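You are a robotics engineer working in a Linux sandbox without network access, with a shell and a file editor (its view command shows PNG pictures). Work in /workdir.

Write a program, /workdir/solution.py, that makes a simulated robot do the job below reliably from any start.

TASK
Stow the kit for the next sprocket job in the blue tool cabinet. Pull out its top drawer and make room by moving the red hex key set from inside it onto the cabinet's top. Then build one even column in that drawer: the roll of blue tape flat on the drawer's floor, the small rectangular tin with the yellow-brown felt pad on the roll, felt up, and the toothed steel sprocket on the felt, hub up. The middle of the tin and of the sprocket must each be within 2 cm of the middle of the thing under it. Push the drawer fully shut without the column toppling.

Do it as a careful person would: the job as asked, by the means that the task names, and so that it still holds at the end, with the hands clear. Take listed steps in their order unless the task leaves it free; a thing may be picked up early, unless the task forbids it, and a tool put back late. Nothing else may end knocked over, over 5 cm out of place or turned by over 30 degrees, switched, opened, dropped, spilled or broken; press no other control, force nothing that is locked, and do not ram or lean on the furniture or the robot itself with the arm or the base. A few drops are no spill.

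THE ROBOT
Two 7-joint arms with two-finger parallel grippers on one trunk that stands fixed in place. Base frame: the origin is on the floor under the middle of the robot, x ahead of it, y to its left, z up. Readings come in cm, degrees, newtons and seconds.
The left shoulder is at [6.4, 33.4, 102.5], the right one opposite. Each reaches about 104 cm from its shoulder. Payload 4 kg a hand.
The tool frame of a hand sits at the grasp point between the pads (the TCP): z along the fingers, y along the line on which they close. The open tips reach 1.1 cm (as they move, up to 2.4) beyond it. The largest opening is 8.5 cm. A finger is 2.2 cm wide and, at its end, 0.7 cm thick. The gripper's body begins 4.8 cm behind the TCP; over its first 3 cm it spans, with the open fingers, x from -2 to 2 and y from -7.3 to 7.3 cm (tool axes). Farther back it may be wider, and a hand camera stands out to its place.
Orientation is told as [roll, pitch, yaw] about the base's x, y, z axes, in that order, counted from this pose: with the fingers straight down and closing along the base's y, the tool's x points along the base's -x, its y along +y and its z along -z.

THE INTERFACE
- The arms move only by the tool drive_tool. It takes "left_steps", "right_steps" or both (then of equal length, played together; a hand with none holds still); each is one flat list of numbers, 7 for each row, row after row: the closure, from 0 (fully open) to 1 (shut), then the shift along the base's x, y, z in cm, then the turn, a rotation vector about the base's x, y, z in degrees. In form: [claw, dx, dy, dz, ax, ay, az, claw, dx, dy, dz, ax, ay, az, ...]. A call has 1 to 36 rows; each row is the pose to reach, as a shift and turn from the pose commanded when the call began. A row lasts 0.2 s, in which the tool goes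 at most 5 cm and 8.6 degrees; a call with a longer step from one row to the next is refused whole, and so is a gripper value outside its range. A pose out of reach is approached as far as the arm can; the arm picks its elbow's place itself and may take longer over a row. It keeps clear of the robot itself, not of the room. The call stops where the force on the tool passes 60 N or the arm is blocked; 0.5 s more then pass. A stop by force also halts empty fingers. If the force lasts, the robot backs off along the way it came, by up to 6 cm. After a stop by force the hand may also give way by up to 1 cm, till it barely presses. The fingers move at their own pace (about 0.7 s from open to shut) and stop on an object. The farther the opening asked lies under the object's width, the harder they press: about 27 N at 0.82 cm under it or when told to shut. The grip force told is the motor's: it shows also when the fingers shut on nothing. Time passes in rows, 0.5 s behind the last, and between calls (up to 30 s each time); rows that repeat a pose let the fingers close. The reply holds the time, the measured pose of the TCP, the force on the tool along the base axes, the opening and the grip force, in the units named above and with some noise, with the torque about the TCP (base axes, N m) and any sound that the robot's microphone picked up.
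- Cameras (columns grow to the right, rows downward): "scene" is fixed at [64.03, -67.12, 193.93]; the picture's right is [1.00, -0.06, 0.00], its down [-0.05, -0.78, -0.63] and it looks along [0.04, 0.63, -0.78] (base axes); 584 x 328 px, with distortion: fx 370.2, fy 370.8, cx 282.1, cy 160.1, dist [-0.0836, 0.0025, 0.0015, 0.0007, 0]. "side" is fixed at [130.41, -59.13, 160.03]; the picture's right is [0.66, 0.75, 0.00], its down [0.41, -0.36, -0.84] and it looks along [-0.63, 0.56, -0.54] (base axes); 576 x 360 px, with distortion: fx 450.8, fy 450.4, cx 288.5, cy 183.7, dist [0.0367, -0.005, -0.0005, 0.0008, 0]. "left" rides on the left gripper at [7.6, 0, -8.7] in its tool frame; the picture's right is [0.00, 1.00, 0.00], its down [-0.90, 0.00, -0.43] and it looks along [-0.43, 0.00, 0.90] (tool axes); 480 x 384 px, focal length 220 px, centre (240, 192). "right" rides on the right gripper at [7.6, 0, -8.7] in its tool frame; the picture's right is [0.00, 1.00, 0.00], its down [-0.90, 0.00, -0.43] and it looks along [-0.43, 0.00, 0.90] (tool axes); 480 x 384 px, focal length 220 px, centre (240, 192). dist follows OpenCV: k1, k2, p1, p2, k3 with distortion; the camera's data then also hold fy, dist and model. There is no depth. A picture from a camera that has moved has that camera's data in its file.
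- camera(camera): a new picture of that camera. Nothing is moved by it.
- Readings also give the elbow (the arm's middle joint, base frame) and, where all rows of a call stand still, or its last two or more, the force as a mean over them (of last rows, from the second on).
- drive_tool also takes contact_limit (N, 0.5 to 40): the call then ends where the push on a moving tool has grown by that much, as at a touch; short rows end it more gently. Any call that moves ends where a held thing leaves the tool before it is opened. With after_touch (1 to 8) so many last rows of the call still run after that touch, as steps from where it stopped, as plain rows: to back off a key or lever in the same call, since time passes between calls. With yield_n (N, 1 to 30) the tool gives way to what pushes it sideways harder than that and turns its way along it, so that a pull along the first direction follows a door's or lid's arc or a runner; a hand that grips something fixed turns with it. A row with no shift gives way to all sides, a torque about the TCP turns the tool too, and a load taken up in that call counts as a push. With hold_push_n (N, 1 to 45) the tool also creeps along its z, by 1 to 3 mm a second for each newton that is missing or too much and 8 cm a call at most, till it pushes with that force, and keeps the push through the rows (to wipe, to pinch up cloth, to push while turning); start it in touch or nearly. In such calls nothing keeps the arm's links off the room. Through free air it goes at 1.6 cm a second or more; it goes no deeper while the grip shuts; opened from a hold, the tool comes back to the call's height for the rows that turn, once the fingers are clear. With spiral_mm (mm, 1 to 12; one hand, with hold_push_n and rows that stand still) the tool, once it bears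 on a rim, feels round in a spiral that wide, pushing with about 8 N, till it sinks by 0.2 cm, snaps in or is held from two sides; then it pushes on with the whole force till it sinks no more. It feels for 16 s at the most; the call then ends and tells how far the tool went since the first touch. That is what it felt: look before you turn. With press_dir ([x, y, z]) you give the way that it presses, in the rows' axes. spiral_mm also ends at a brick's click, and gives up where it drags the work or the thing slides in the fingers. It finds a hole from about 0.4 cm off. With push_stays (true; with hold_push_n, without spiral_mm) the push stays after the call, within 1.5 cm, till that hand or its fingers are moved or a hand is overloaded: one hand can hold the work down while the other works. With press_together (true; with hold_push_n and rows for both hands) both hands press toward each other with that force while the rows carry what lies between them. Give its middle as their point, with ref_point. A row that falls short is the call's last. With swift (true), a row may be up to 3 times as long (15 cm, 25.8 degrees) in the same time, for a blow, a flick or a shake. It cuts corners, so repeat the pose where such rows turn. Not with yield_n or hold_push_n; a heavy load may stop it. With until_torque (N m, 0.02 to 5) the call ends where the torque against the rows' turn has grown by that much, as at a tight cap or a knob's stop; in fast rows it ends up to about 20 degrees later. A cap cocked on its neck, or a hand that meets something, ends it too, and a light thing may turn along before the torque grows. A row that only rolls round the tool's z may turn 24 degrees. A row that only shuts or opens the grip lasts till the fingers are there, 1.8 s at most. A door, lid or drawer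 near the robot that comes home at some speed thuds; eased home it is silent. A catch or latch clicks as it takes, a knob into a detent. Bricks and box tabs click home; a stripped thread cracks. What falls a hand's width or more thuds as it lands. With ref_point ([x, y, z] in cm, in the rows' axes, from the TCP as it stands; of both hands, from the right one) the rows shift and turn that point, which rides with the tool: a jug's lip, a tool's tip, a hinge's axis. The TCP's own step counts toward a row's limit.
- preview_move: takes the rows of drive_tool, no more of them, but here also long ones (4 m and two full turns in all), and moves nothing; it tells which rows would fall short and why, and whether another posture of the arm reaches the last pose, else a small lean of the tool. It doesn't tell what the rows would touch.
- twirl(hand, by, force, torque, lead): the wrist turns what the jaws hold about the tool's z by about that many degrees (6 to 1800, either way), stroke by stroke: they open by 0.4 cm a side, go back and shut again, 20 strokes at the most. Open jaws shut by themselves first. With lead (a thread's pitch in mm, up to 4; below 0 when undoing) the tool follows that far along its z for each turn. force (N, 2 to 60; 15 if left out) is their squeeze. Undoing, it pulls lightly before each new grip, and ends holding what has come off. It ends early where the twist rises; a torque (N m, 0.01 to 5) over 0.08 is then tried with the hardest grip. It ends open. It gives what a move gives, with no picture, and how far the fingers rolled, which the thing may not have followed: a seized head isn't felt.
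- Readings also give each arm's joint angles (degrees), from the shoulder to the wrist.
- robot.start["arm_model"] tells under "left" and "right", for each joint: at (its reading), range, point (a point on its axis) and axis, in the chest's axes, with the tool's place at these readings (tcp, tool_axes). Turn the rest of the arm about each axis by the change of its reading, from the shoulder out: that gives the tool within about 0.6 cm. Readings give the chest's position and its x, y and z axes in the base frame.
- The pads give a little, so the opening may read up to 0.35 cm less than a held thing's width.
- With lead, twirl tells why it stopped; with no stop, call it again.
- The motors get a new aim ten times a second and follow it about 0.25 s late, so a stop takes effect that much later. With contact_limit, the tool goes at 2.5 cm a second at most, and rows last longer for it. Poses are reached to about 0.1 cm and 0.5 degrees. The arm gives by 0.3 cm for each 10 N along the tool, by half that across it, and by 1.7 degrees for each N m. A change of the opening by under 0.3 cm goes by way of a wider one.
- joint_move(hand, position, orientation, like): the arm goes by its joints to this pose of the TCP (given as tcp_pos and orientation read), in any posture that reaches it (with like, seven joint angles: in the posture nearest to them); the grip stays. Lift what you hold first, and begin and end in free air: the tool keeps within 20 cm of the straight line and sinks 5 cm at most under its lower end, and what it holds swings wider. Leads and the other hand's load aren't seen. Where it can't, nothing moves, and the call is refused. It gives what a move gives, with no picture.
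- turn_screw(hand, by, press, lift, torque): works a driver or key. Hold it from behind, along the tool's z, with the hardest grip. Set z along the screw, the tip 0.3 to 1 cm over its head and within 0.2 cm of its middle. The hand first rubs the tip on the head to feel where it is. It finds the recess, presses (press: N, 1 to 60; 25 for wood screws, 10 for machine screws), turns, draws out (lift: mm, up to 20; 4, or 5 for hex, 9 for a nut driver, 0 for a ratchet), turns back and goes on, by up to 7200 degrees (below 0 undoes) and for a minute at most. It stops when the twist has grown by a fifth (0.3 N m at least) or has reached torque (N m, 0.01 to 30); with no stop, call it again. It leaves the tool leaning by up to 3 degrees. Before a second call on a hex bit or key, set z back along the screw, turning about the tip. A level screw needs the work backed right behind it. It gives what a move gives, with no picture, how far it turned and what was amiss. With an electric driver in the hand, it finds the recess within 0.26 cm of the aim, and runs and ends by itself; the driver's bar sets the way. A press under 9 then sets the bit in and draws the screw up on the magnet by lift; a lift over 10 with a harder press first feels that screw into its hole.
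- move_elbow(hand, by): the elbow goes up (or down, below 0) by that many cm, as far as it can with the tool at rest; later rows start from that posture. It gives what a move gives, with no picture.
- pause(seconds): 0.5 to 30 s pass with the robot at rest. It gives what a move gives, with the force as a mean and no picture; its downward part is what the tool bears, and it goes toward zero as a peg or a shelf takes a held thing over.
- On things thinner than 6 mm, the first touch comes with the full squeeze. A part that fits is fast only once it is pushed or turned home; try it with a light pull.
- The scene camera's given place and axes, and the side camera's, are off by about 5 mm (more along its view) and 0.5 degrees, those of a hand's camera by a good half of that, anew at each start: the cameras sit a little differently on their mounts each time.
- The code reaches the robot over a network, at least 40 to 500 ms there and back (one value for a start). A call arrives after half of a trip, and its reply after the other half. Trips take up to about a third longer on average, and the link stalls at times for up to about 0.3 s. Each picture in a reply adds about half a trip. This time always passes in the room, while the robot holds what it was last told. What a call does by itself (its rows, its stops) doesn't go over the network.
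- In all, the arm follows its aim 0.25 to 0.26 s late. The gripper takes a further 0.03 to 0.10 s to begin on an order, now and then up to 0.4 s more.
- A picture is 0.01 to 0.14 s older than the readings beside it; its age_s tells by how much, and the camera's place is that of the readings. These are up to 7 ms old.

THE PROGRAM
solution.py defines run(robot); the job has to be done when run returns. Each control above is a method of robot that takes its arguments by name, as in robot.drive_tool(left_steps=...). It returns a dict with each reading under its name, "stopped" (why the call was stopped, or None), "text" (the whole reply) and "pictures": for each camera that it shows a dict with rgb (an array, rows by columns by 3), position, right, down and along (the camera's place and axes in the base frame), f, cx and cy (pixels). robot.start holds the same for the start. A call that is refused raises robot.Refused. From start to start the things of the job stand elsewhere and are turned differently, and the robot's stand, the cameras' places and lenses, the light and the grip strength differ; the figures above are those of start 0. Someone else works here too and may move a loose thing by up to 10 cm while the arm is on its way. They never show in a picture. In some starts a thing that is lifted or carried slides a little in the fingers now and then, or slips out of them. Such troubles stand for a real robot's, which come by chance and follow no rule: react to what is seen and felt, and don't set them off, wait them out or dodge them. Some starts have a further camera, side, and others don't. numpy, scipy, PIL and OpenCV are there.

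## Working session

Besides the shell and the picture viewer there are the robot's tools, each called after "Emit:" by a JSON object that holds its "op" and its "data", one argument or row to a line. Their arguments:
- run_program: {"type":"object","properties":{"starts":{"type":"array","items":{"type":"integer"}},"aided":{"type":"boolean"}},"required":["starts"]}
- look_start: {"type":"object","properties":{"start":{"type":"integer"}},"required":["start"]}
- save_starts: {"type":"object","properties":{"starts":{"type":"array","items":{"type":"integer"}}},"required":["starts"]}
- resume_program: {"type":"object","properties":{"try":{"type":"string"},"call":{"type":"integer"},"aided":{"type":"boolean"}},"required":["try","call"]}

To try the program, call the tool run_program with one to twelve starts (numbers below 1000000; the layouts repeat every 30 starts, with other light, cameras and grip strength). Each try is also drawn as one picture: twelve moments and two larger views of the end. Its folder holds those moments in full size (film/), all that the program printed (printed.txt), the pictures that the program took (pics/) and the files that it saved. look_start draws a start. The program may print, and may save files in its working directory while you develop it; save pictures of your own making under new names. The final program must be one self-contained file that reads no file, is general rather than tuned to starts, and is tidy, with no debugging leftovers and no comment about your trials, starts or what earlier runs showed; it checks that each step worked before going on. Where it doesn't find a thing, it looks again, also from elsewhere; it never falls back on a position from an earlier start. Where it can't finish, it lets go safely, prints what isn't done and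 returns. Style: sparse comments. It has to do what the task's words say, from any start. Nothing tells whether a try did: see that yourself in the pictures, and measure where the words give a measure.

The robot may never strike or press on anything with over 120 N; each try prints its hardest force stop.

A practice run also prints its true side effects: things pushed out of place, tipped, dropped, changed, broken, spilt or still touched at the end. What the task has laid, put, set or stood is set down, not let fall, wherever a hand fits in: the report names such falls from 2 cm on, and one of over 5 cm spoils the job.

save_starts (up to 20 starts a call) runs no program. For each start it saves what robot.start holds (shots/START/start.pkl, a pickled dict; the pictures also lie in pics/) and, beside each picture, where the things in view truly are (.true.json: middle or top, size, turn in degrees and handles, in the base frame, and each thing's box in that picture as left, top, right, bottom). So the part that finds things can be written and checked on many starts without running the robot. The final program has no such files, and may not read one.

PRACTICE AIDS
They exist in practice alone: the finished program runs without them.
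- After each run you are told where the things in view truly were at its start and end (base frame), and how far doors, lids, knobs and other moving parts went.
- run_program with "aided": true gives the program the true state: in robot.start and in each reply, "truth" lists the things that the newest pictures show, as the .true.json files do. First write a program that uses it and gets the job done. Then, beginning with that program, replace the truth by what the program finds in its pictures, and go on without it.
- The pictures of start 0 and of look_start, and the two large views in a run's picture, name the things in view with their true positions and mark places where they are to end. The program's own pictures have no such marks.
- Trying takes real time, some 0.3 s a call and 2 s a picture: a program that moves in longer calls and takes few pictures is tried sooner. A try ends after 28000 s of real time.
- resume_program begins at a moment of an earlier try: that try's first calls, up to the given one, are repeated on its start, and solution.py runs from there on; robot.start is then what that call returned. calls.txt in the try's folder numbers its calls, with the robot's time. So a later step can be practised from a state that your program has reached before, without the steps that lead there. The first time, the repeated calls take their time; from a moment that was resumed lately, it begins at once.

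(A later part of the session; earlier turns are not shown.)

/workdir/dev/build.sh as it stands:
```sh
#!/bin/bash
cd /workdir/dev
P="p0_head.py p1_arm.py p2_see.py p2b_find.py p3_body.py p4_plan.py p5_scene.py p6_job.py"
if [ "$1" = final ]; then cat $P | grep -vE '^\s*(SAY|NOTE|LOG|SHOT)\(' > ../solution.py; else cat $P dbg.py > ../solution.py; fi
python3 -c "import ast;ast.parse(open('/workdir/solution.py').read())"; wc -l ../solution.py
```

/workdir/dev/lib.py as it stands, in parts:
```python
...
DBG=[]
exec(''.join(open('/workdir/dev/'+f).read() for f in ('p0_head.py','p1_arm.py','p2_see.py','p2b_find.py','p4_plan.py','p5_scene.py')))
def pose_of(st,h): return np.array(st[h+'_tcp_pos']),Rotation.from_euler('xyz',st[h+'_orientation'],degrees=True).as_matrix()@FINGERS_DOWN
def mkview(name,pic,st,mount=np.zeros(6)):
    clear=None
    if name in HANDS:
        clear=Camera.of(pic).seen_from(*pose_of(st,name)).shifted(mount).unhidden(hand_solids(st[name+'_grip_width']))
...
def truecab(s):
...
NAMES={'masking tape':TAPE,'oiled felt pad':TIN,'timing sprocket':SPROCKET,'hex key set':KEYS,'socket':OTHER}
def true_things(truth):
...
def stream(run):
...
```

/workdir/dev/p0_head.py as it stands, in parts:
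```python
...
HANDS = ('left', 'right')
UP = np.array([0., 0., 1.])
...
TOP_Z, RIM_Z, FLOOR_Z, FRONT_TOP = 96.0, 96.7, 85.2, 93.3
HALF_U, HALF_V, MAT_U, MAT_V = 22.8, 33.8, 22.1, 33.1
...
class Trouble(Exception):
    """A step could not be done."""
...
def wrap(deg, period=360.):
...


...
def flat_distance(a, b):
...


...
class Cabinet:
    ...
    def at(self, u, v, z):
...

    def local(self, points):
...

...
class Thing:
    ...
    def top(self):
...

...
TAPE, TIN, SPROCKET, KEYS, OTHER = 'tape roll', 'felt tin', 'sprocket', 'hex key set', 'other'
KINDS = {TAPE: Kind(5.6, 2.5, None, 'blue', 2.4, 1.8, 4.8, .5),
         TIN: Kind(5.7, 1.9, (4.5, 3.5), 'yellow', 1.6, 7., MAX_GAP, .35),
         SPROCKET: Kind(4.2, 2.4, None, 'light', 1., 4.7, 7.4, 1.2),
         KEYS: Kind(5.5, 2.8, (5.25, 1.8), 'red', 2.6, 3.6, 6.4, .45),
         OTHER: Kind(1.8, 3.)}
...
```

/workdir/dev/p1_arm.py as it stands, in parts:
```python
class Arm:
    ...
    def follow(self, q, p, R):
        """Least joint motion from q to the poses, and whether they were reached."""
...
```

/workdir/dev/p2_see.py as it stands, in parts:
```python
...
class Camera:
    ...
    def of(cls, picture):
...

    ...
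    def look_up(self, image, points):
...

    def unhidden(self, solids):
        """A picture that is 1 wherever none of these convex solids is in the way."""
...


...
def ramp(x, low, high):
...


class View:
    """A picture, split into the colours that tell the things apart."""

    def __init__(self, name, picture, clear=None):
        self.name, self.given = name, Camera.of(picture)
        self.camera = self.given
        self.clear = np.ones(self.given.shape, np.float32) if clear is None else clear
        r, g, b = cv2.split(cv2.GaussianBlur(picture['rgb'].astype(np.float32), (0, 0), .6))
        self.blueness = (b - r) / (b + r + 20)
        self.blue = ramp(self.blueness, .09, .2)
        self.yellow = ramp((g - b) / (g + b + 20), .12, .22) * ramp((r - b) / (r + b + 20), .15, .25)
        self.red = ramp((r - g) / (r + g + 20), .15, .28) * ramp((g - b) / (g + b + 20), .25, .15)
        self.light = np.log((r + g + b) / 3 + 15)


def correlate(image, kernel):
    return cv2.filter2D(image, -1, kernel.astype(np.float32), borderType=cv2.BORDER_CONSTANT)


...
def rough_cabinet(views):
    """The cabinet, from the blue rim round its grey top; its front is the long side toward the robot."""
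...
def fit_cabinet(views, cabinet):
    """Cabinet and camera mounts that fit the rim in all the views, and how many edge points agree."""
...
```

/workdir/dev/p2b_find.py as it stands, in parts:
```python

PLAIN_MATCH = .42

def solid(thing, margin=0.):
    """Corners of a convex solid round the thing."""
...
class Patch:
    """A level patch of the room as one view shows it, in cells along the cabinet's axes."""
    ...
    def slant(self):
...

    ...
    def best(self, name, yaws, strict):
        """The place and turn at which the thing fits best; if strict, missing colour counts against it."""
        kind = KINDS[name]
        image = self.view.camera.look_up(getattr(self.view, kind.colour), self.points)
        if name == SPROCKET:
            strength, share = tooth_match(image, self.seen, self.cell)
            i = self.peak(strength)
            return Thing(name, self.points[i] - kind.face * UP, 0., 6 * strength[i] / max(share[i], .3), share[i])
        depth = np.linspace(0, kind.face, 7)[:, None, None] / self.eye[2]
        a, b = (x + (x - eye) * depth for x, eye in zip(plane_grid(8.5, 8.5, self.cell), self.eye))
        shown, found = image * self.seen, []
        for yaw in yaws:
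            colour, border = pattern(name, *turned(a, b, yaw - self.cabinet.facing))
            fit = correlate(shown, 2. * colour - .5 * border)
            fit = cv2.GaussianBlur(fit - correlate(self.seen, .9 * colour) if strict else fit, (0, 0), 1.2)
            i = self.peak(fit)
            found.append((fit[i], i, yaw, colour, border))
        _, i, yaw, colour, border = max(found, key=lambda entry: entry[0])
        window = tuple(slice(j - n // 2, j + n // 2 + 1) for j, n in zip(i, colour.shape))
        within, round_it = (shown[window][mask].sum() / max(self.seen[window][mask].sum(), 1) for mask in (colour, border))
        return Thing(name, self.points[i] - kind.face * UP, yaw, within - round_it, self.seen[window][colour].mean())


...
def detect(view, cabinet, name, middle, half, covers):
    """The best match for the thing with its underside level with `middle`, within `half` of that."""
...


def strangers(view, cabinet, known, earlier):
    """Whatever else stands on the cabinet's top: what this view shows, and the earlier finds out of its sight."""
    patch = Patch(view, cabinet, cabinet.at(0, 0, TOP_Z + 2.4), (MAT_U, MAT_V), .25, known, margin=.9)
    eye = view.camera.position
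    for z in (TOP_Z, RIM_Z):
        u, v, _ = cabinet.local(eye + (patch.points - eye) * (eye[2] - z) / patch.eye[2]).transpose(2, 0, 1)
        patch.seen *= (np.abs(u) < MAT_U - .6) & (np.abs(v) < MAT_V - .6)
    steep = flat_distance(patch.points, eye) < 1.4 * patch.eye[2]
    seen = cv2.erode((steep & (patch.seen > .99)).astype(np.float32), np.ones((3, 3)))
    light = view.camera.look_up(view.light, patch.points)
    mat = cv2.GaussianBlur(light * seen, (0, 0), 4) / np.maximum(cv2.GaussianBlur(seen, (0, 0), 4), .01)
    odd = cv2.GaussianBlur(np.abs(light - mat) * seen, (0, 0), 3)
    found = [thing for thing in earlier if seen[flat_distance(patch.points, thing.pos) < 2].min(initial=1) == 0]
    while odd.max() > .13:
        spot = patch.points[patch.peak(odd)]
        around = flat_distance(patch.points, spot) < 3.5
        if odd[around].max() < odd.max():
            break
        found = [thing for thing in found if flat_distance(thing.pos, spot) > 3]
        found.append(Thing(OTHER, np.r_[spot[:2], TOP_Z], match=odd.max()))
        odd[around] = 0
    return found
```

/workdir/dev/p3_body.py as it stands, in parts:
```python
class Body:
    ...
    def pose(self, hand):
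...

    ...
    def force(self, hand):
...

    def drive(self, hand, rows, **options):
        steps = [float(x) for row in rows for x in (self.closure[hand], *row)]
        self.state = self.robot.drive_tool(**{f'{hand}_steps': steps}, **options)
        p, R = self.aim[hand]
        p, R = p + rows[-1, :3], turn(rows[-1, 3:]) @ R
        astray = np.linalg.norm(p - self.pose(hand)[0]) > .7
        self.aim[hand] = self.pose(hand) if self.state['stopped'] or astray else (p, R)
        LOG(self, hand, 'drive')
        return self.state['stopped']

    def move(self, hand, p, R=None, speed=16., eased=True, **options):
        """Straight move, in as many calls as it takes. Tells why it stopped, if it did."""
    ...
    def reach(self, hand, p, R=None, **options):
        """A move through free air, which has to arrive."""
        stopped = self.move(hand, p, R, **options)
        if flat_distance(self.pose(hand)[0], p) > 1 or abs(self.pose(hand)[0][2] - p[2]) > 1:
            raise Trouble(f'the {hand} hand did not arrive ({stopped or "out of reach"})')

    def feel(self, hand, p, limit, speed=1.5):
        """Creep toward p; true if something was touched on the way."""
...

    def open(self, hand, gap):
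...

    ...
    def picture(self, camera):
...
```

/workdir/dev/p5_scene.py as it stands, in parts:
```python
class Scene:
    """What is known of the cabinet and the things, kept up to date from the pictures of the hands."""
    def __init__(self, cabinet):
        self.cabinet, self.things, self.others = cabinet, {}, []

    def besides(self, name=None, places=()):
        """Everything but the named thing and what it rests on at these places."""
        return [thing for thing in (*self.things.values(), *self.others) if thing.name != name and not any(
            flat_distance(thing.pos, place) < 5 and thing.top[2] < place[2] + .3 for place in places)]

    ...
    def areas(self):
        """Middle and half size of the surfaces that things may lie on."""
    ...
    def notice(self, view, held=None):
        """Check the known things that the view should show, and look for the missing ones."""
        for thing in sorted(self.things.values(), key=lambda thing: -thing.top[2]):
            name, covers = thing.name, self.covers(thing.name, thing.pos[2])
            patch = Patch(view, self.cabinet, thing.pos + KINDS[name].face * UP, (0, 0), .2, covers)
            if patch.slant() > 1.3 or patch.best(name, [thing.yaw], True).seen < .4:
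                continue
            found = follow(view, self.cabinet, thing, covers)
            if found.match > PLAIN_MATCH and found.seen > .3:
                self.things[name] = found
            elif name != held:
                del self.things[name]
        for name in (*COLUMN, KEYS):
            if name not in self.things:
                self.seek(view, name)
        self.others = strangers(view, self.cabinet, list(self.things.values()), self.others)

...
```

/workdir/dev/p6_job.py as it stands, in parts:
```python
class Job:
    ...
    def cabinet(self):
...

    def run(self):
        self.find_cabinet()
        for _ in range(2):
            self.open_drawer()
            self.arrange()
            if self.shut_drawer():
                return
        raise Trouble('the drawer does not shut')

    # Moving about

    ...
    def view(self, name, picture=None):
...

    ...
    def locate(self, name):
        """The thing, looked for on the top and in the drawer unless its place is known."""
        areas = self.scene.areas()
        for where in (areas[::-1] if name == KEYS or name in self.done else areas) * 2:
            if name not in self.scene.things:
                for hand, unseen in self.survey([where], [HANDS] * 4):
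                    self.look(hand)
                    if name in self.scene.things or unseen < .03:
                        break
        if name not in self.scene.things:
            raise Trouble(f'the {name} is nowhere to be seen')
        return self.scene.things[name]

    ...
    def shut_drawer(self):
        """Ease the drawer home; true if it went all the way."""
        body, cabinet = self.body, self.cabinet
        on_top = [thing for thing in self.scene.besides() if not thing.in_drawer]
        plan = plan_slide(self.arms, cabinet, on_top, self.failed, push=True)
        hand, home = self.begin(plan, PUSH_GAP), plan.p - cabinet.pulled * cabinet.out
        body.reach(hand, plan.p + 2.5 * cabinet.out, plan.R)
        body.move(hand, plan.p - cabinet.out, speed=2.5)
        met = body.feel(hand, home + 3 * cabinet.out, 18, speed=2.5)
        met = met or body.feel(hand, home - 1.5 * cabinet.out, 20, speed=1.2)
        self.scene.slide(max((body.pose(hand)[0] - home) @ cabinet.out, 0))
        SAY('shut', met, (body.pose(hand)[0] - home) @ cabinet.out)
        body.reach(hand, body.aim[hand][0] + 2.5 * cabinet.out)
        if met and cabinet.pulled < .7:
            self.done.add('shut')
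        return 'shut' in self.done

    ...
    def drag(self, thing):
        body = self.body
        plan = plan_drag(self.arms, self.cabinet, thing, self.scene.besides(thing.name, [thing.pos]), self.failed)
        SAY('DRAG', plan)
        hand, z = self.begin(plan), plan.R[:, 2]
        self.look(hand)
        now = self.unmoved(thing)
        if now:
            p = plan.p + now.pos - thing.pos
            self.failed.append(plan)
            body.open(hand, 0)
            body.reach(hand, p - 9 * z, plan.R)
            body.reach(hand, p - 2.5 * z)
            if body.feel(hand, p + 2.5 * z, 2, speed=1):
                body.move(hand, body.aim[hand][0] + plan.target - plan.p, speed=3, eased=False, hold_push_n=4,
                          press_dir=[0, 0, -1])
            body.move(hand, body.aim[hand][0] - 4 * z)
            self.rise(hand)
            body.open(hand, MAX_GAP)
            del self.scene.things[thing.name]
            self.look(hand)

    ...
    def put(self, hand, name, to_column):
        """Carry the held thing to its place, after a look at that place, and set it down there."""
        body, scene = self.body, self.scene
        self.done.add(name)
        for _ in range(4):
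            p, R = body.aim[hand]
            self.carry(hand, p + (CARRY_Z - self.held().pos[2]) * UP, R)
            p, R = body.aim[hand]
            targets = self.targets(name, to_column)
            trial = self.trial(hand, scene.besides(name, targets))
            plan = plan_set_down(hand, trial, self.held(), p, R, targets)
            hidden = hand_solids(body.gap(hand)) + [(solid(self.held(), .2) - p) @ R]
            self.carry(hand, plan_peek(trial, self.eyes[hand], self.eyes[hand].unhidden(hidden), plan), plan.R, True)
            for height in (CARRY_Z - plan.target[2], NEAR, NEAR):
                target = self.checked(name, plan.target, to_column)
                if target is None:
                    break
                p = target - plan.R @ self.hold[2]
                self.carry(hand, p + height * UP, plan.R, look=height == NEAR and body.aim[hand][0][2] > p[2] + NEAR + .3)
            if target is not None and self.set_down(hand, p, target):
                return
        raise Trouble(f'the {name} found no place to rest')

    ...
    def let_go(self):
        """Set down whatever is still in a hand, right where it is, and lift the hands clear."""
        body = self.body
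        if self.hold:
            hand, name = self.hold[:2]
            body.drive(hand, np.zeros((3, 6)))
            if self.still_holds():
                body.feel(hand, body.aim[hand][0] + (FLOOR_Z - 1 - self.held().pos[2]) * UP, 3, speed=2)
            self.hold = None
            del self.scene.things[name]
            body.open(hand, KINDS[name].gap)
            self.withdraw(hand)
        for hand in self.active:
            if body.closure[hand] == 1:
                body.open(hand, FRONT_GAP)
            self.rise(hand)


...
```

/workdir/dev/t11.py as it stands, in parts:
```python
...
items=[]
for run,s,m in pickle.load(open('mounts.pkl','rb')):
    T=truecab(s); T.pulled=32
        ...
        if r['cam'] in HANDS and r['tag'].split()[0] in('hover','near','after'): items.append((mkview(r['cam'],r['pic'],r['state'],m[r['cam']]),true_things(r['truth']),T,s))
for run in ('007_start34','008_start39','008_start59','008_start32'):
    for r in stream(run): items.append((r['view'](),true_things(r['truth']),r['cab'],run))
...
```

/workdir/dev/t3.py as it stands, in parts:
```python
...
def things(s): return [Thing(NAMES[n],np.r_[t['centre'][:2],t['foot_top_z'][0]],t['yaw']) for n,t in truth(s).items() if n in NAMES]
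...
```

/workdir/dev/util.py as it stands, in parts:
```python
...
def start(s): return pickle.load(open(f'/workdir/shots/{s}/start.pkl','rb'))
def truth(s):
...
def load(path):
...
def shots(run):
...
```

```bash
cd /workdir/dev && python3 - <<'EOF'
import re
s=open('p2_see.py').read()
old=s[s.index("class View:"):s.index("def correlate")]
new='''def white_balanced(rgb):
    """The picture without its colour cast, which the greyish pixels tell."""
    rgb = cv2.GaussianBlur(rgb.astype(np.float32), (0, 0), .6)
    pixels = rgb[::3, ::3].reshape(-1, 3) + 5
    level = pixels.mean(1)
    tint = pixels / level[:, None]
    grey = (np.abs(tint - 1).max(1) < .22) & (level > 25) & (level < 140)
    cast = np.median(tint[grey], 0) if grey.sum() > 200 else np.ones(3, np.float32)
    return np.minimum(rgb / cast, 255 / cast.max())


class View:
    """A picture, split into the colours that tell the things apart."""

    def __init__(self, name, picture, clear=None):
        self.name, self.given = name, Camera.of(picture)
        self.camera = self.given
        self.clear = np.ones(self.given.shape, np.float32) if clear is None else clear
        r, g, b = cv2.split(white_balanced(picture['rgb']))
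        self.blueness, yellowness, redness = ((x - y) / (x + y + 20) for x, y in ((b, r), (g, b), (r, g)))
        self.blue = ramp(self.blueness, .06, .16)
        self.yellow = ramp(yellowness, .1, .19) * ramp(-self.blueness, .1, .19)
        self.red = ramp(redness, .07, .17) * ramp(yellowness - redness, 0, -.08)
        self.light = np.log((r + g + b) / 3 + 15)


'''
open('p2_see.py','w').write(s.replace(old,new))
EOF
cat > t12.py <<'EOF'
from lib import *
items=[]
for run,s,m in pickle.load(open('mounts.pkl','rb')):
    T=truecab(s); T.pulled=32
    for r in shots(run):
        if r['cam'] in HANDS and r['tag'].split()[0] in('hover','near','after'): items.append((mkview(r['cam'],r['pic'],r['state'],m[r['cam']]),true_things(r['truth']),T,s))
for run in ('007_start34','008_start39','008_start59','008_start32'):
    for i,r in enumerate(stream(run)): items.append((r['view'](),true_things(r['truth']),r['cab'],(run,i)))
print(len(items))
res={k:[] for k in (TAPE,TIN,SPROCKET,KEYS)}; fp={k:[] for k in res}
for v,TT,c,s in items:
    for n in res:
        if n in TT:
            t=TT[n]
            if t.match>3: continue
            cov=[x for x in TT.values() if x is not t and x.top[2]>t.pos[2]+KINDS[n].face+.5]
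            p=Patch(v,c,t.pos+KINDS[n].face*UP,(0,0),.2,cov)
            if p.slant()>1.3 or p.best(n,[t.yaw],True).seen<.4: continue
            f=follow(v,c,replace(t,pos=t.pos+[.5,-.5,0]),cov)
            res[n].append((np.linalg.norm(f.pos-t.pos),f.match,abs(wrap(f.yaw-t.yaw,180)) if KINDS[n].half else 0))
            if f.match<.55 or res[n][-1][0]>.6: print(s,n,np.array(res[n][-1]),f.seen.round(2),t.pos[2])
for k,x in res.items(): print(k,len(x)); print(np.percentile(x,[0,2,10,50,90,98,100],axis=0).T.round(2))
EOF
time python3 t12.py
```

```text
161
14 hex key set [0.67 0.89 1.  ] 0.47 96.0
20 hex key set [0.71 0.9  0.  ] 0.7 96.0
('008_start39', 30) sprocket [0.28 0.43 0.  ] 0.6 93.1
tape roll 59
[[0.01 0.01 0.01 0.14 0.22 0.36 0.36]
 [0.76 0.78 0.81 0.89 0.95 0.96 0.97]
 [0.   0.   0.   0.   0.   0.   0.  ]]
felt tin 53
[[0.   0.   0.09 0.14 0.22 0.28 0.36]
 [0.87 0.87 0.91 0.95 0.96 0.97 0.97]
 [0.   0.   0.   0.   1.   1.   1.  ]]
sprocket 63
[[0.01 0.01 0.09 0.14 0.27 0.34 0.4 ]
 [0.43 0.61 0.71 1.33 1.6  1.74 2.02]
 [0.   0.   0.   0.   0.   0.   0.  ]]
hex key set 61
[[0.   0.01 0.01 0.21 0.44 0.65 0.71]
 [0.72 0.76 0.82 0.9  0.95 0.95 0.96]
 [0.   0.   0.   0.   1.   1.8  2.  ]]
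real	0m27.472s
user	0m23.870s
sys	0m3.085s
```

```bash
cd /workdir/dev && cat > t13.py <<'EOF'
from lib import *
# false positives: search with the true thing masked out
fp={k:[] for k in (TAPE,TIN,SPROCKET,KEYS)}
for run in sys.argv[1:]:
    for i,r in enumerate(stream(run)):
        if i%2: continue
        v=r['view'](); TT=true_things(r['truth']); c=r['cab']; sc=Scene(c)
        known={t.name:t for t in r['things'] if t.name!=OTHER}
        for n in fp:
            me=[replace(x,name=n) for x in (TT.get(n),known.get(n)) if x]
            v2=mkview(r['cam'],r['pic'],r['state']); v2.camera=v.camera
            v2.clear=v.clear*v.camera.unhidden([solid(t,.8) for t in me])
            for middle,half in sc.areas():
                f=detect(v2,c,n,middle,half,[])
                inside=(np.abs(c.local(f.pos)-c.local(middle))[:2]<np.add(half,1)).all()
                if inside and f.seen>.45:
                    fp[n].append(f.match)
                    if f.match>.25: print(run,i,n,c.local(f.pos),round(f.match,2),round(f.seen,2))
for k,x in fp.items(): print(k,len(x),np.percentile(x,[50,90,98,100]))
EOF
time python3 t13.py 007_start34 008_start39 &
cd /workdir/dev && cat > t14.py <<'EOF'
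from lib import *
for s in range(30):
    d=start(s); views=[mkview(c,p,d) for c,p in d['pictures'].items()]
    r=rough_cabinet(views); c,m,sup=fit_cabinet(views,r); T=truecab(s)
    print(s,len(views),np.linalg.norm(r.centre-T.centre).round(1),np.linalg.norm(c.centre-T.centre).round(2),round(wrap(c.facing-T.facing),2),sup,end=' | ')
EOF
python3 t14.py; wait
```

```text
007_start34 4 tape roll [19.9  4.7 96. ] 0.28 0.87
008_start39 4 tape roll [ 19.4 -13.6  96. ] 0.39 0.52
008_start39 4 sprocket [25.05  1.2  85.2 ] 0.27 1.0
008_start39 8 sprocket [32.05 -3.1  85.2 ] 0.25 1.0
008_start39 10 sprocket [15.1 -1.1 96. ] 0.28 0.54
008_start39 14 tape roll [ 20.2 -17.3  96. ] 0.44 0.49
tape roll 18 [0.13 0.31 0.42 0.44]
felt tin 10 [0.11 0.19 0.2  0.21]
sprocket 18 [0.18 0.26 0.27 0.28]
hex key set 2 [-0. -0. -0.  0.]
0 4 1.2 0.04 -0.17 321 | 1 4 0.8 0.42 -0.18 359 | 2 4 0.8 0.42 0.21 315 | 3 4 0.5 0.28 -0.34 329 | 4 4 0.7 0.44 -0.12 318 | 5 4 0.5 0.1 -0.12 279 | 6 4 0.8 0.42 0.09 324 | 7 4 0.4 0.48 -0.14 344 | 8 4 0.3 0.27 -0.03 345 | 9 4 0.0 0.25 -0.31 318 | 10 4 0.4 0.25 -0.37 308 | 11 4 1.1 0.51 -0.06 341 | 12 4 0.5 0.13 -0.27 339 | 13 4 1.1 0.12 -0.16 337 | 14 4 1.4 0.21 -0.16 315 | 15 4 0.9 0.1 -0.06 306 | 16 4 0.7 0.32 -0.12 294 | 17 4 0.5 0.63 -0.16 328 | 18 4 0.5 0.5 -0.01 308 | 19 4 0.3 0.38 -0.24 319 | 20 4 0.4 0.29 -0.16 329 | 21 4 0.7 0.07 -0.31 341 | 22 4 0.5 0.41 -0.22 344 | 23 4 1.1 0.26 -0.2 340 | 24 4 0.8 0.22 -0.08 366 | 25 4 1.4 0.03 -0.25 310 | 26 4 1.1 0.16 -0.03 305 | 27 4 0.5 0.19 -0.1 304 | 28 4 1.3 0.29 -0.04 309 | 29 4 1.0 0.3 0.02 316 | 
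real	0m22.174s
user	0m18.146s
sys	0m0.838s
```

```bash
cd /workdir/dev && python3 - <<'EOF'
from lib import *
for s in range(30):
    T=truth(s); c=truecab(s)
    print(s,[ (n[:6],c.local(np.array(t['centre'])).round(0)[:2].tolist()) for n,t in T.items() if n in NAMES], [n for n in T if n not in NAMES and 'cabinet' not in n])
print(T['socket'])
EOF
```

```text
0 [('maskin', [-6.0, -9.0]), ('oiled ', [8.0, 8.0]), ('timing', [-6.0, -27.0])] []
1 [('maskin', [6.0, 17.0]), ('oiled ', [3.0, -11.0]), ('timing', [14.0, -4.0]), ('socket', [-6.0, 22.0])] []
2 [('maskin', [3.0, 13.0]), ('oiled ', [11.0, 0.0]), ('timing', [16.0, -12.0]), ('socket', [-4.0, 22.0])] []
3 [('maskin', [13.0, 15.0]), ('oiled ', [-11.0, -2.0]), ('timing', [17.0, -7.0])] []
4 [('maskin', [-5.0, 10.0]), ('oiled ', [9.0, 21.0]), ('timing', [-6.0, -7.0]), ('socket', [-10.0, 28.0])] []
5 [('maskin', [15.0, 10.0]), ('oiled ', [0.0, 9.0]), ('timing', [15.0, -29.0]), ('socket', [-10.0, 16.0])] []
6 [('maskin', [4.0, 22.0]), ('oiled ', [3.0, -12.0]), ('timing', [17.0, -17.0])] []
7 [('maskin', [3.0, 13.0]), ('oiled ', [14.0, -11.0]), ('timing', [-3.0, -23.0])] []
8 [('maskin', [3.0, 27.0]), ('oiled ', [0.0, -9.0]), ('timing', [15.0, -26.0])] []
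9 [('maskin', [-11.0, 16.0]), ('oiled ', [9.0, 23.0]), ('timing', [2.0, -10.0])] []
10 [('maskin', [3.0, 26.0]), ('oiled ', [4.0, -11.0]), ('timing', [18.0, -22.0]), ('socket', [-10.0, 12.0])] []
11 [('maskin', [6.0, 21.0]), ('oiled ', [-12.0, 12.0]), ('timing', [12.0, -16.0]), ('socket', [-21.0, 22.0])] []
12 [('maskin', [1.0, 20.0]), ('oiled ', [-14.0, 11.0]), ('timing', [1.0, -27.0]), ('socket', [-17.0, 22.0])] []
13 [('maskin', [0.0, 22.0]), ('oiled ', [-12.0, -11.0]), ('timing', [-0.0, -11.0]), ('socket', [-10.0, 13.0])] []
14 [('maskin', [-5.0, 27.0]), ('oiled ', [-6.0, 6.0]), ('timing', [6.0, -13.0]), ('socket', [-10.0, 16.0])] []
15 [('maskin', [7.0, 25.0]), ('oiled ', [-5.0, 12.0]), ('timing', [17.0, -17.0]), ('socket', [-10.0, 26.0])] []
16 [('maskin', [-7.0, 15.0]), ('oiled ', [12.0, 25.0]), ('timing', [7.0, -5.0]), ('socket', [-10.0, 32.0])] []
17 [('maskin', [6.0, 22.0]), ('oiled ', [13.0, -2.0]), ('timing', [2.0, -17.0]), ('socket', [-10.0, 18.0])] []
18 [('maskin', [-15.0, 9.0]), ('oiled ', [0.0, -19.0]), ('timing', [15.0, -6.0])] []
19 [('maskin', [-2.0, 3.0]), ('oiled ', [9.0, 21.0]), ('timing', [9.0, -21.0]), ('socket', [-10.0, 27.0])] []
20 [('maskin', [-3.0, 15.0]), ('oiled ', [-1.0, -1.0]), ('timing', [8.0, -23.0]), ('socket', [-16.0, 22.0])] []
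21 [('maskin', [-3.0, -3.0]), ('oiled ', [-2.0, -19.0]), ('timing', [16.0, -18.0]), ('socket', [-10.0, 15.0])] []
22 [('maskin', [-0.0, 12.0]), ('oiled ', [14.0, 21.0]), ('timing', [2.0, -21.0]), ('socket', [-6.0, 22.0])] []
23 [('maskin', [14.0, 28.0]), ('oiled ', [16.0, -1.0]), ('timing', [-9.0, -8.0]), ('socket', [-10.0, 29.0])] []
24 [('maskin', [1.0, 13.0]), ('oiled ', [4.0, -2.0]), ('timing', [-8.0, -19.0]), ('socket', [-10.0, 26.0])] []
25 [('maskin', [13.0, 4.0]), ('oiled ', [0.0, -13.0]), ('timing', [18.0, -16.0]), ('socket', [-18.0, 22.0])] []
26 [('maskin', [-10.0, 10.0]), ('oiled ', [17.0, 13.0]), ('timing', [14.0, -2.0]), ('socket', [-16.0, 22.0])] []
27 [('maskin', [-5.0, 28.0]), ('oiled ', [14.0, 6.0]), ('timing', [-7.0, -23.0]), ('socket', [-10.0, 17.0])] []
28 [('maskin', [15.0, 9.0]), ('oiled ', [-6.0, -4.0]), ('timing', [12.0, -21.0]), ('socket', [-10.0, 29.0])] []
29 [('maskin', [16.0, 24.0]), ('oiled ', [-11.0, 1.0]), ('timing', [1.0, -15.0]), ('socket', [-15.0, 22.0])] []
{'name': 'socket', 'centre': [85.1, 3.0, 97.4], 'size': [2.2, 2.2, 2.8], 'yaw': -90.0, 'tilt': 0, 'foot_top_z': [96.0, 98.8], 'box': [65, 359, 80, 378]}
```

```bash
cd /workdir/dev && python3 - <<'EOF'
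from lib import *
for run in ('005_start0','005_start6','005_start9'):
    print(run,{t['name'] for r in shots(run) for t in r['truth'] or []})
print({t['name'] for r in stream('008_start39') for t in r['truth'] or []})
EOF
python3 - <<'EOF'
s=open('/workdir/dev/p2b_find.py').read()
old=s[s.index("def strangers"):]
new='''def strangers(view, cabinet, known, earlier):
    """Whatever else stands on the cabinet's top: what this view shows, and the earlier finds out of its sight."""
    patch = Patch(view, cabinet, cabinet.at(0, 0, TOP_Z + 1.6), (MAT_U, MAT_V), .25, known, margin=.9)
    eye = view.camera.position
    for z in (TOP_Z, RIM_Z):
        u, v, _ = cabinet.local(eye + (patch.points - eye) * (eye[2] - z) / patch.eye[2]).transpose(2, 0, 1)
        patch.seen *= (np.abs(u) < MAT_U - .5) & (np.abs(v) < MAT_V - .5)
    steep = flat_distance(patch.points, eye) < 1.1 * patch.eye[2]
    seen = cv2.erode((steep & (patch.seen > .99)).astype(np.float32), np.ones((3, 3)))
    light = view.camera.look_up(view.light, patch.points)
    mat = cv2.GaussianBlur(light * seen, (0, 0), 8) / np.maximum(cv2.GaussianBlur(seen, (0, 0), 8), .01)
    odd = cv2.GaussianBlur(np.abs(light - mat) * seen, (0, 0), 3)
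    found = [thing for thing in earlier if seen[flat_distance(patch.points, thing.pos) < 2].min(initial=1) == 0]
    blobs, count = ndimage.label(odd > .09)
    for blob in (blobs == i + 1 for i in range(count)):
        if odd[blob].max() > .14:
            spot = np.average(patch.points[blob], 0, odd[blob] ** 2)
            new = Thing(OTHER, np.r_[spot[:2], TOP_Z], seen=seen[flat_distance(patch.points, spot) < 2.5].mean())
            same = [thing for thing in found if flat_distance(thing.pos, spot) < 4]
            found = [thing for thing in found if flat_distance(thing.pos, spot) >= 4]
            found.append(max([new, *same], key=lambda thing: thing.seen))
    return found
'''
s=s.replace(old,new).replace("PLAIN_MATCH = .42","PLAIN_MATCH = .55").replace("6 * strength[i]","8 * strength[i]")
open('/workdir/dev/p2b_find.py','w').write(s)
EOF
cd /workdir/dev; cat > t15.py <<'EOF'
from lib import *
for run in sys.argv[1:]:
    oth=[]; o=run+': '; S=stream(run); sock=None
    for r in S: sock=sock or true_things(r['truth']).get(OTHER)
    for i,r in enumerate(S):
        v=r['view'](); c=r['cab']; known=[t for t in r['things'] if t.name!=OTHER]
        oth=strangers(v,c,known,oth)
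        o+=f'{i}['+' '.join(f'{flat_distance(t.pos,sock.pos):.1f}' if sock and flat_distance(t.pos,sock.pos)<5 else str(c.local(t.pos)[:2].round()) for t in oth)+'] '
    print(o)
EOF
python3 t15.py 007_start34 008_start39 008_start59 008_start32
```

```text
005_start0 {'masking tape', 'second tool cabinet drawer', 'third tool cabinet drawer', 'top tool cabinet drawer', 'top tool cabinet drawer inside', 'tool cabinet top', 'fourth tool cabinet drawer', 'oiled felt pad', 'hex key set', 'socket', 'timing sprocket'}
005_start6 {'masking tape', 'second tool cabinet drawer', 'third tool cabinet drawer', 'top tool cabinet drawer', 'top tool cabinet drawer inside', 'tool cabinet top', 'fourth tool cabinet drawer', 'oiled felt pad', 'hex key set', 'socket', 'timing sprocket'}
005_start9 {'masking tape', 'second tool cabinet drawer', 'top tool cabinet drawer', 'top tool cabinet drawer inside', 'tool cabinet top', 'oiled felt pad', 'hex key set', 'timing sprocket'}
{'masking tape', 'second tool cabinet drawer', 'top tool cabinet drawer', 'top tool cabinet drawer inside', 'tool cabinet top', 'oiled felt pad', 'hex key set', 'socket', 'timing sprocket'}
007_start34: 0[0.3] 1[0.6] 2[0.6] 3[0.6] 4[0.6] 5[0.6] 6[0.6] 7[0.6] 
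008_start39: 0[] 1[] 2[0.5] 3[0.5] 4[0.5] 5[0.5] 6[0.5] 7[0.5] 8[0.5] 9[0.5] 10[0.5] 11[0.5 [12. -1.]] 12[0.5 [12. -1.]] 13[0.5 [12. -1.]] 14[0.5 [12. -1.]] 15[0.5 [12. -2.]] 16[0.5 [12. -2.]] 17[0.5 [12. -2.]] 18[0.5 [12. -2.]] 19[0.5 [12. -2.]] 20[0.5 [12. -2.]] 21[0.5 [12. -2.]] 22[[12. -2.] 0.5] 23[[12. -2.] 0.5] 24[[12. -2.] 0.5] 25[[12. -2.] 0.5] 26[[12. -2.] 0.5] 27[[12. -2.] 0.5] 28[[12. -2.] 0.5] 29[[12. -2.] 0.5] 30[[12. -2.] 0.5] 31[[12. -2.] 0.5] 
008_start59: 0[0.3] 1[0.3] 2[0.3] 3[0.3] 4[0.3] 5[0.3] 6[0.3] 7[0.3] 8[0.3] 9[0.3] 10[0.3] 11[0.3] 12[0.3] 13[0.3] 14[0.3] 15[0.3] 16[0.3] 17[0.3] 18[0.3] 19[0.3] 20[0.3] 21[0.3] 22[0.3] 23[0.3] 24[0.3] 
008_start32: 0[0.6] 1[0.2] 2[0.2] 3[0.2] 4[0.2] 5[0.2] 6[0.2] 7[0.2] 8[0.2] 9[0.2] 10[0.2] 11[0.2] 12[0.2] 13[0.2] 14[0.2] 15[0.2] 16[0.2] 17[0.2] 18[0.2] 19[0.2] 20[0.2] 21[0.2] 22[0.2] 23[0.2] 
```

```bash
cd /workdir/dev && python3 - <<'EOF'
def sub(f,a,b,n=1):
    s=open(f).read(); assert s.count(a)>=1,(f,a); open(f,'w').write(s.replace(a,b))
sub('p5_scene.py',"""        self.cabinet, self.things, self.others = cabinet, {}, []
""","""        self.cabinet, self.things, self.others = cabinet, {}, []
        self.last_in_drawer = {KEYS: True}

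    def forget(self, name):
        self.last_in_drawer[name] = self.things.pop(name).in_drawer
""")
sub('p5_scene.py',"                del self.things[name]\n","                self.forget(name)\n")
sub('p6_job.py',"del self.scene.things[thing.name]","self.scene.forget(thing.name)")
sub('p6_job.py',"del self.scene.things[name]","self.scene.forget(name)")
sub('p6_job.py',"(areas[::-1] if name == KEYS or name in self.done else areas) * 2","(areas[::-1] if self.scene.last_in_drawer.get(name) else areas) * 2")
sub('p6_job.py',"        self.done.add(name)\n","")
sub('p6_job.py',"""        met = body.feel(hand, home + 3 * cabinet.out, 18, speed=2.5)
        met = met or body.feel(hand, home - 1.5 * cabinet.out, 20, speed=1.2)
""","""        met = body.feel(hand, home + 3 * cabinet.out, 18, speed=2.5)
        for depth in (.6, 1.1, 1.6):
            met = met or body.feel(hand, home - depth * cabinet.out, 20, speed=1.2)
            met = met or (body.force(hand) - resting) @ cabinet.out > 12
""")
sub('p6_job.py',"""        body.move(hand, plan.p - cabinet.out, speed=2.5)
""","""        resting = body.force(hand)
        body.move(hand, plan.p - cabinet.out, speed=2.5)
""")
sub('p3_body.py',"""        stopped = self.move(hand, p, R, **options)
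        if flat_distance(self.pose(hand)[0], p) > 1 or abs(self.pose(hand)[0][2] - p[2]) > 1:
            raise Trouble(f'the {hand} hand did not arrive ({stopped or "out of reach"})')
""","""        for _ in range(2):
            stopped = self.move(hand, p, R, **options)
            if np.linalg.norm(self.pose(hand)[0] - p) < 1:
                return
            if stopped:
                break
        raise Trouble(f'the {hand} hand did not arrive ({stopped or "out of reach"})')
""")
EOF
tail -12 /workdir/runs/008_start32/log.txt | cut -c1-260; tail -8 /workdir/runs/008_start39/log.txt | cut -c1-300
```

```text
  drive r t302.7 p[36.99, -2.37, 107.96] o[-0.1, -15.1, -0.2] F[0.5, -0.6, 0.4] w8.45 g0.0 q[47, 10, -7, 91, 14, 71, 122] 
  swing r t306.5 p[23.99, 18.3, 108.04] o[0.1, -0.1, -45.0] F[-0.6, 0.0, -0.1] w8.45 g0.0 q[69, 33, -4, 55, 2, 92, 63] 
  drive r t308.2 p[24.0, 18.29, 108.03] o[0.1, 0.0, -45.0] F[-0.4, 0.4, 0.1] w1.99 g0.1 q[69, 33, -4, 55, 2, 92, 63] 
  drive r t310.7 p[24.12, 18.34, 92.6] o[0.1, 0.0, -45.0] F[0.9, -0.6, 0.3] w1.99 g0.0 q[69, 37, -3, 76, 2, 67, 63] 
  drive r t313.8 p[26.38, 16.03, 92.6] o[0.2, 0.1, -45.0] F[-3.0, 2.7, -0.2] w1.96 g0.2 q[65, 36, -3, 79, 2, 65, 66] 
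  drive r t321.1 p[37.71, 4.69, 92.6] o[0.2, 0.1, -45.0] F[-1.6, 3.4, 0.0] w2.02 g0.1 q[48, 31, -2, 88, 1, 61, 84] 
  drive r t328.4 p[49.07, -6.66, 92.6] o[0.1, 0.1, -45.0] F[-2.2, 2.5, 0.3] w2.02 g0.3 q[31, 32, 0, 85, 0, 62, 104] 
  drive r t333.1 p[51.26, -8.83, 92.59] o[-0.1, 0.6, -44.7] F[-15.0, 12.2, 2.8] w2.03 g1.1 q[27, 34, -1, 83, 0, 64, 108]  heard: click
shut False 0.08218909440425942
  drive r t334.4 p[50.61, -8.19, 92.67] o[0.1, -0.1, -45.0] F[0.0, 0.3, -0.7] w2.0 g0.0 q[28, 33, -1, 84, 1, 63, 106] 
  drive r t337.0 p[50.58, -8.2, 107.91] o[0.1, 0.0, -45.0] F[0.6, -0.2, -0.7] w2.0 g0.0 q[29, 28, 0, 64, 0, 88, 106] 
  swing r t343.2 p[8.6, -62.88, 118.99] o[0.0, 9.9, 95.1] F[-0.4, -0.4, 0.4] w2.0 g0.0 q[-81, -9, 4, 89, 1, 90, 0] 
  drive l t396.2 p[17.33, 6.12, 92.62] o[-0.1, -0.1, 180.0] F[-4.2, 0.5, 0.5] w2.01 g0.1 q[64, 8, -3, 123, 0, 49, -67] 
  drive l t403.6 p[33.35, 6.07, 92.6] o[-0.1, -0.1, 180.0] F[-3.3, -1.3, -0.3] w2.01 g0.0 q[50, 18, 7, 109, -3, 53, -42] 
  drive l t410.9 p[49.31, 6.05, 92.59] o[-0.1, -0.2, -180.0] F[-3.1, -0.1, -2.4] w2.01 g0.1 q[37, 33, 9, 84, -6, 64, -27] 
  drive l t415.4 p[52.5, 6.0, 92.6] o[0.1, -0.5, 180.0] F[-2.3, 1.2, 0.2] w2.01 g0.1 q[35, 37, 9, 77, -6, 67, -25] STOP stopped in row 19 (left hand): the force on the tool changed by as much as was asked; the commanded pose now lies on the row's line, as far along as the tool got heard: click
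shut True 0.008322586056528884
  drive l t416.7 p[49.97, 6.15, 92.68] o[0.0, 0.2, 180.0] F[-0.2, 0.0, 0.5] w2.01 g0.1 q[37, 34, 9, 83, -5, 64, -27] 
  drive l t419.2 p[50.0, 6.05, 108.05] o[-0.1, 0.2, 180.0] F[0.5, -0.4, 0.3] w2.01 g0.1 q[36, 28, 9, 62, -4, 89, -28] 
  swing l t425.4 p[8.56, 62.92, 119.04] o[0.2, 10.1, -94.9] F[0.3, -0.2, 0.3] w2.01 g0.2 q[-79, -9, 5, 89, 1, 90, -1] 
```

```bash
cd /workdir/dev && cat > ed.py <<'EOF'
def sub(f,a,b):
    f='/workdir/dev/'+f; s=open(f).read(); assert s.count(a)>=1,(f,a); open(f,'w').write(s.replace(a,b))
EOF
python3 - <<'EOF'
from ed import sub
sub('p6_job.py',"""        for depth in (.6, 1.1, 1.6):
            met = met or body.feel(hand, home - depth * cabinet.out, 20, speed=1.2)
            met = met or (body.force(hand) - resting) @ cabinet.out > 12
""","""        for depth in (1.4, 2.2):
            met = met or body.feel(hand, home - depth * cabinet.out, 20, speed=1.2)
            met = met or (body.force(hand) - resting) @ cabinet.out > 14
""")
sub('p3_body.py',"astray = np.linalg.norm(p - self.pose(hand)[0]) > .7\n","astray = np.linalg.norm(p - self.pose(hand)[0]) > .7 + np.linalg.norm(self.force(hand)) / 10\n")
EOF
./build.sh
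```

```text
1499 ../solution.py
```

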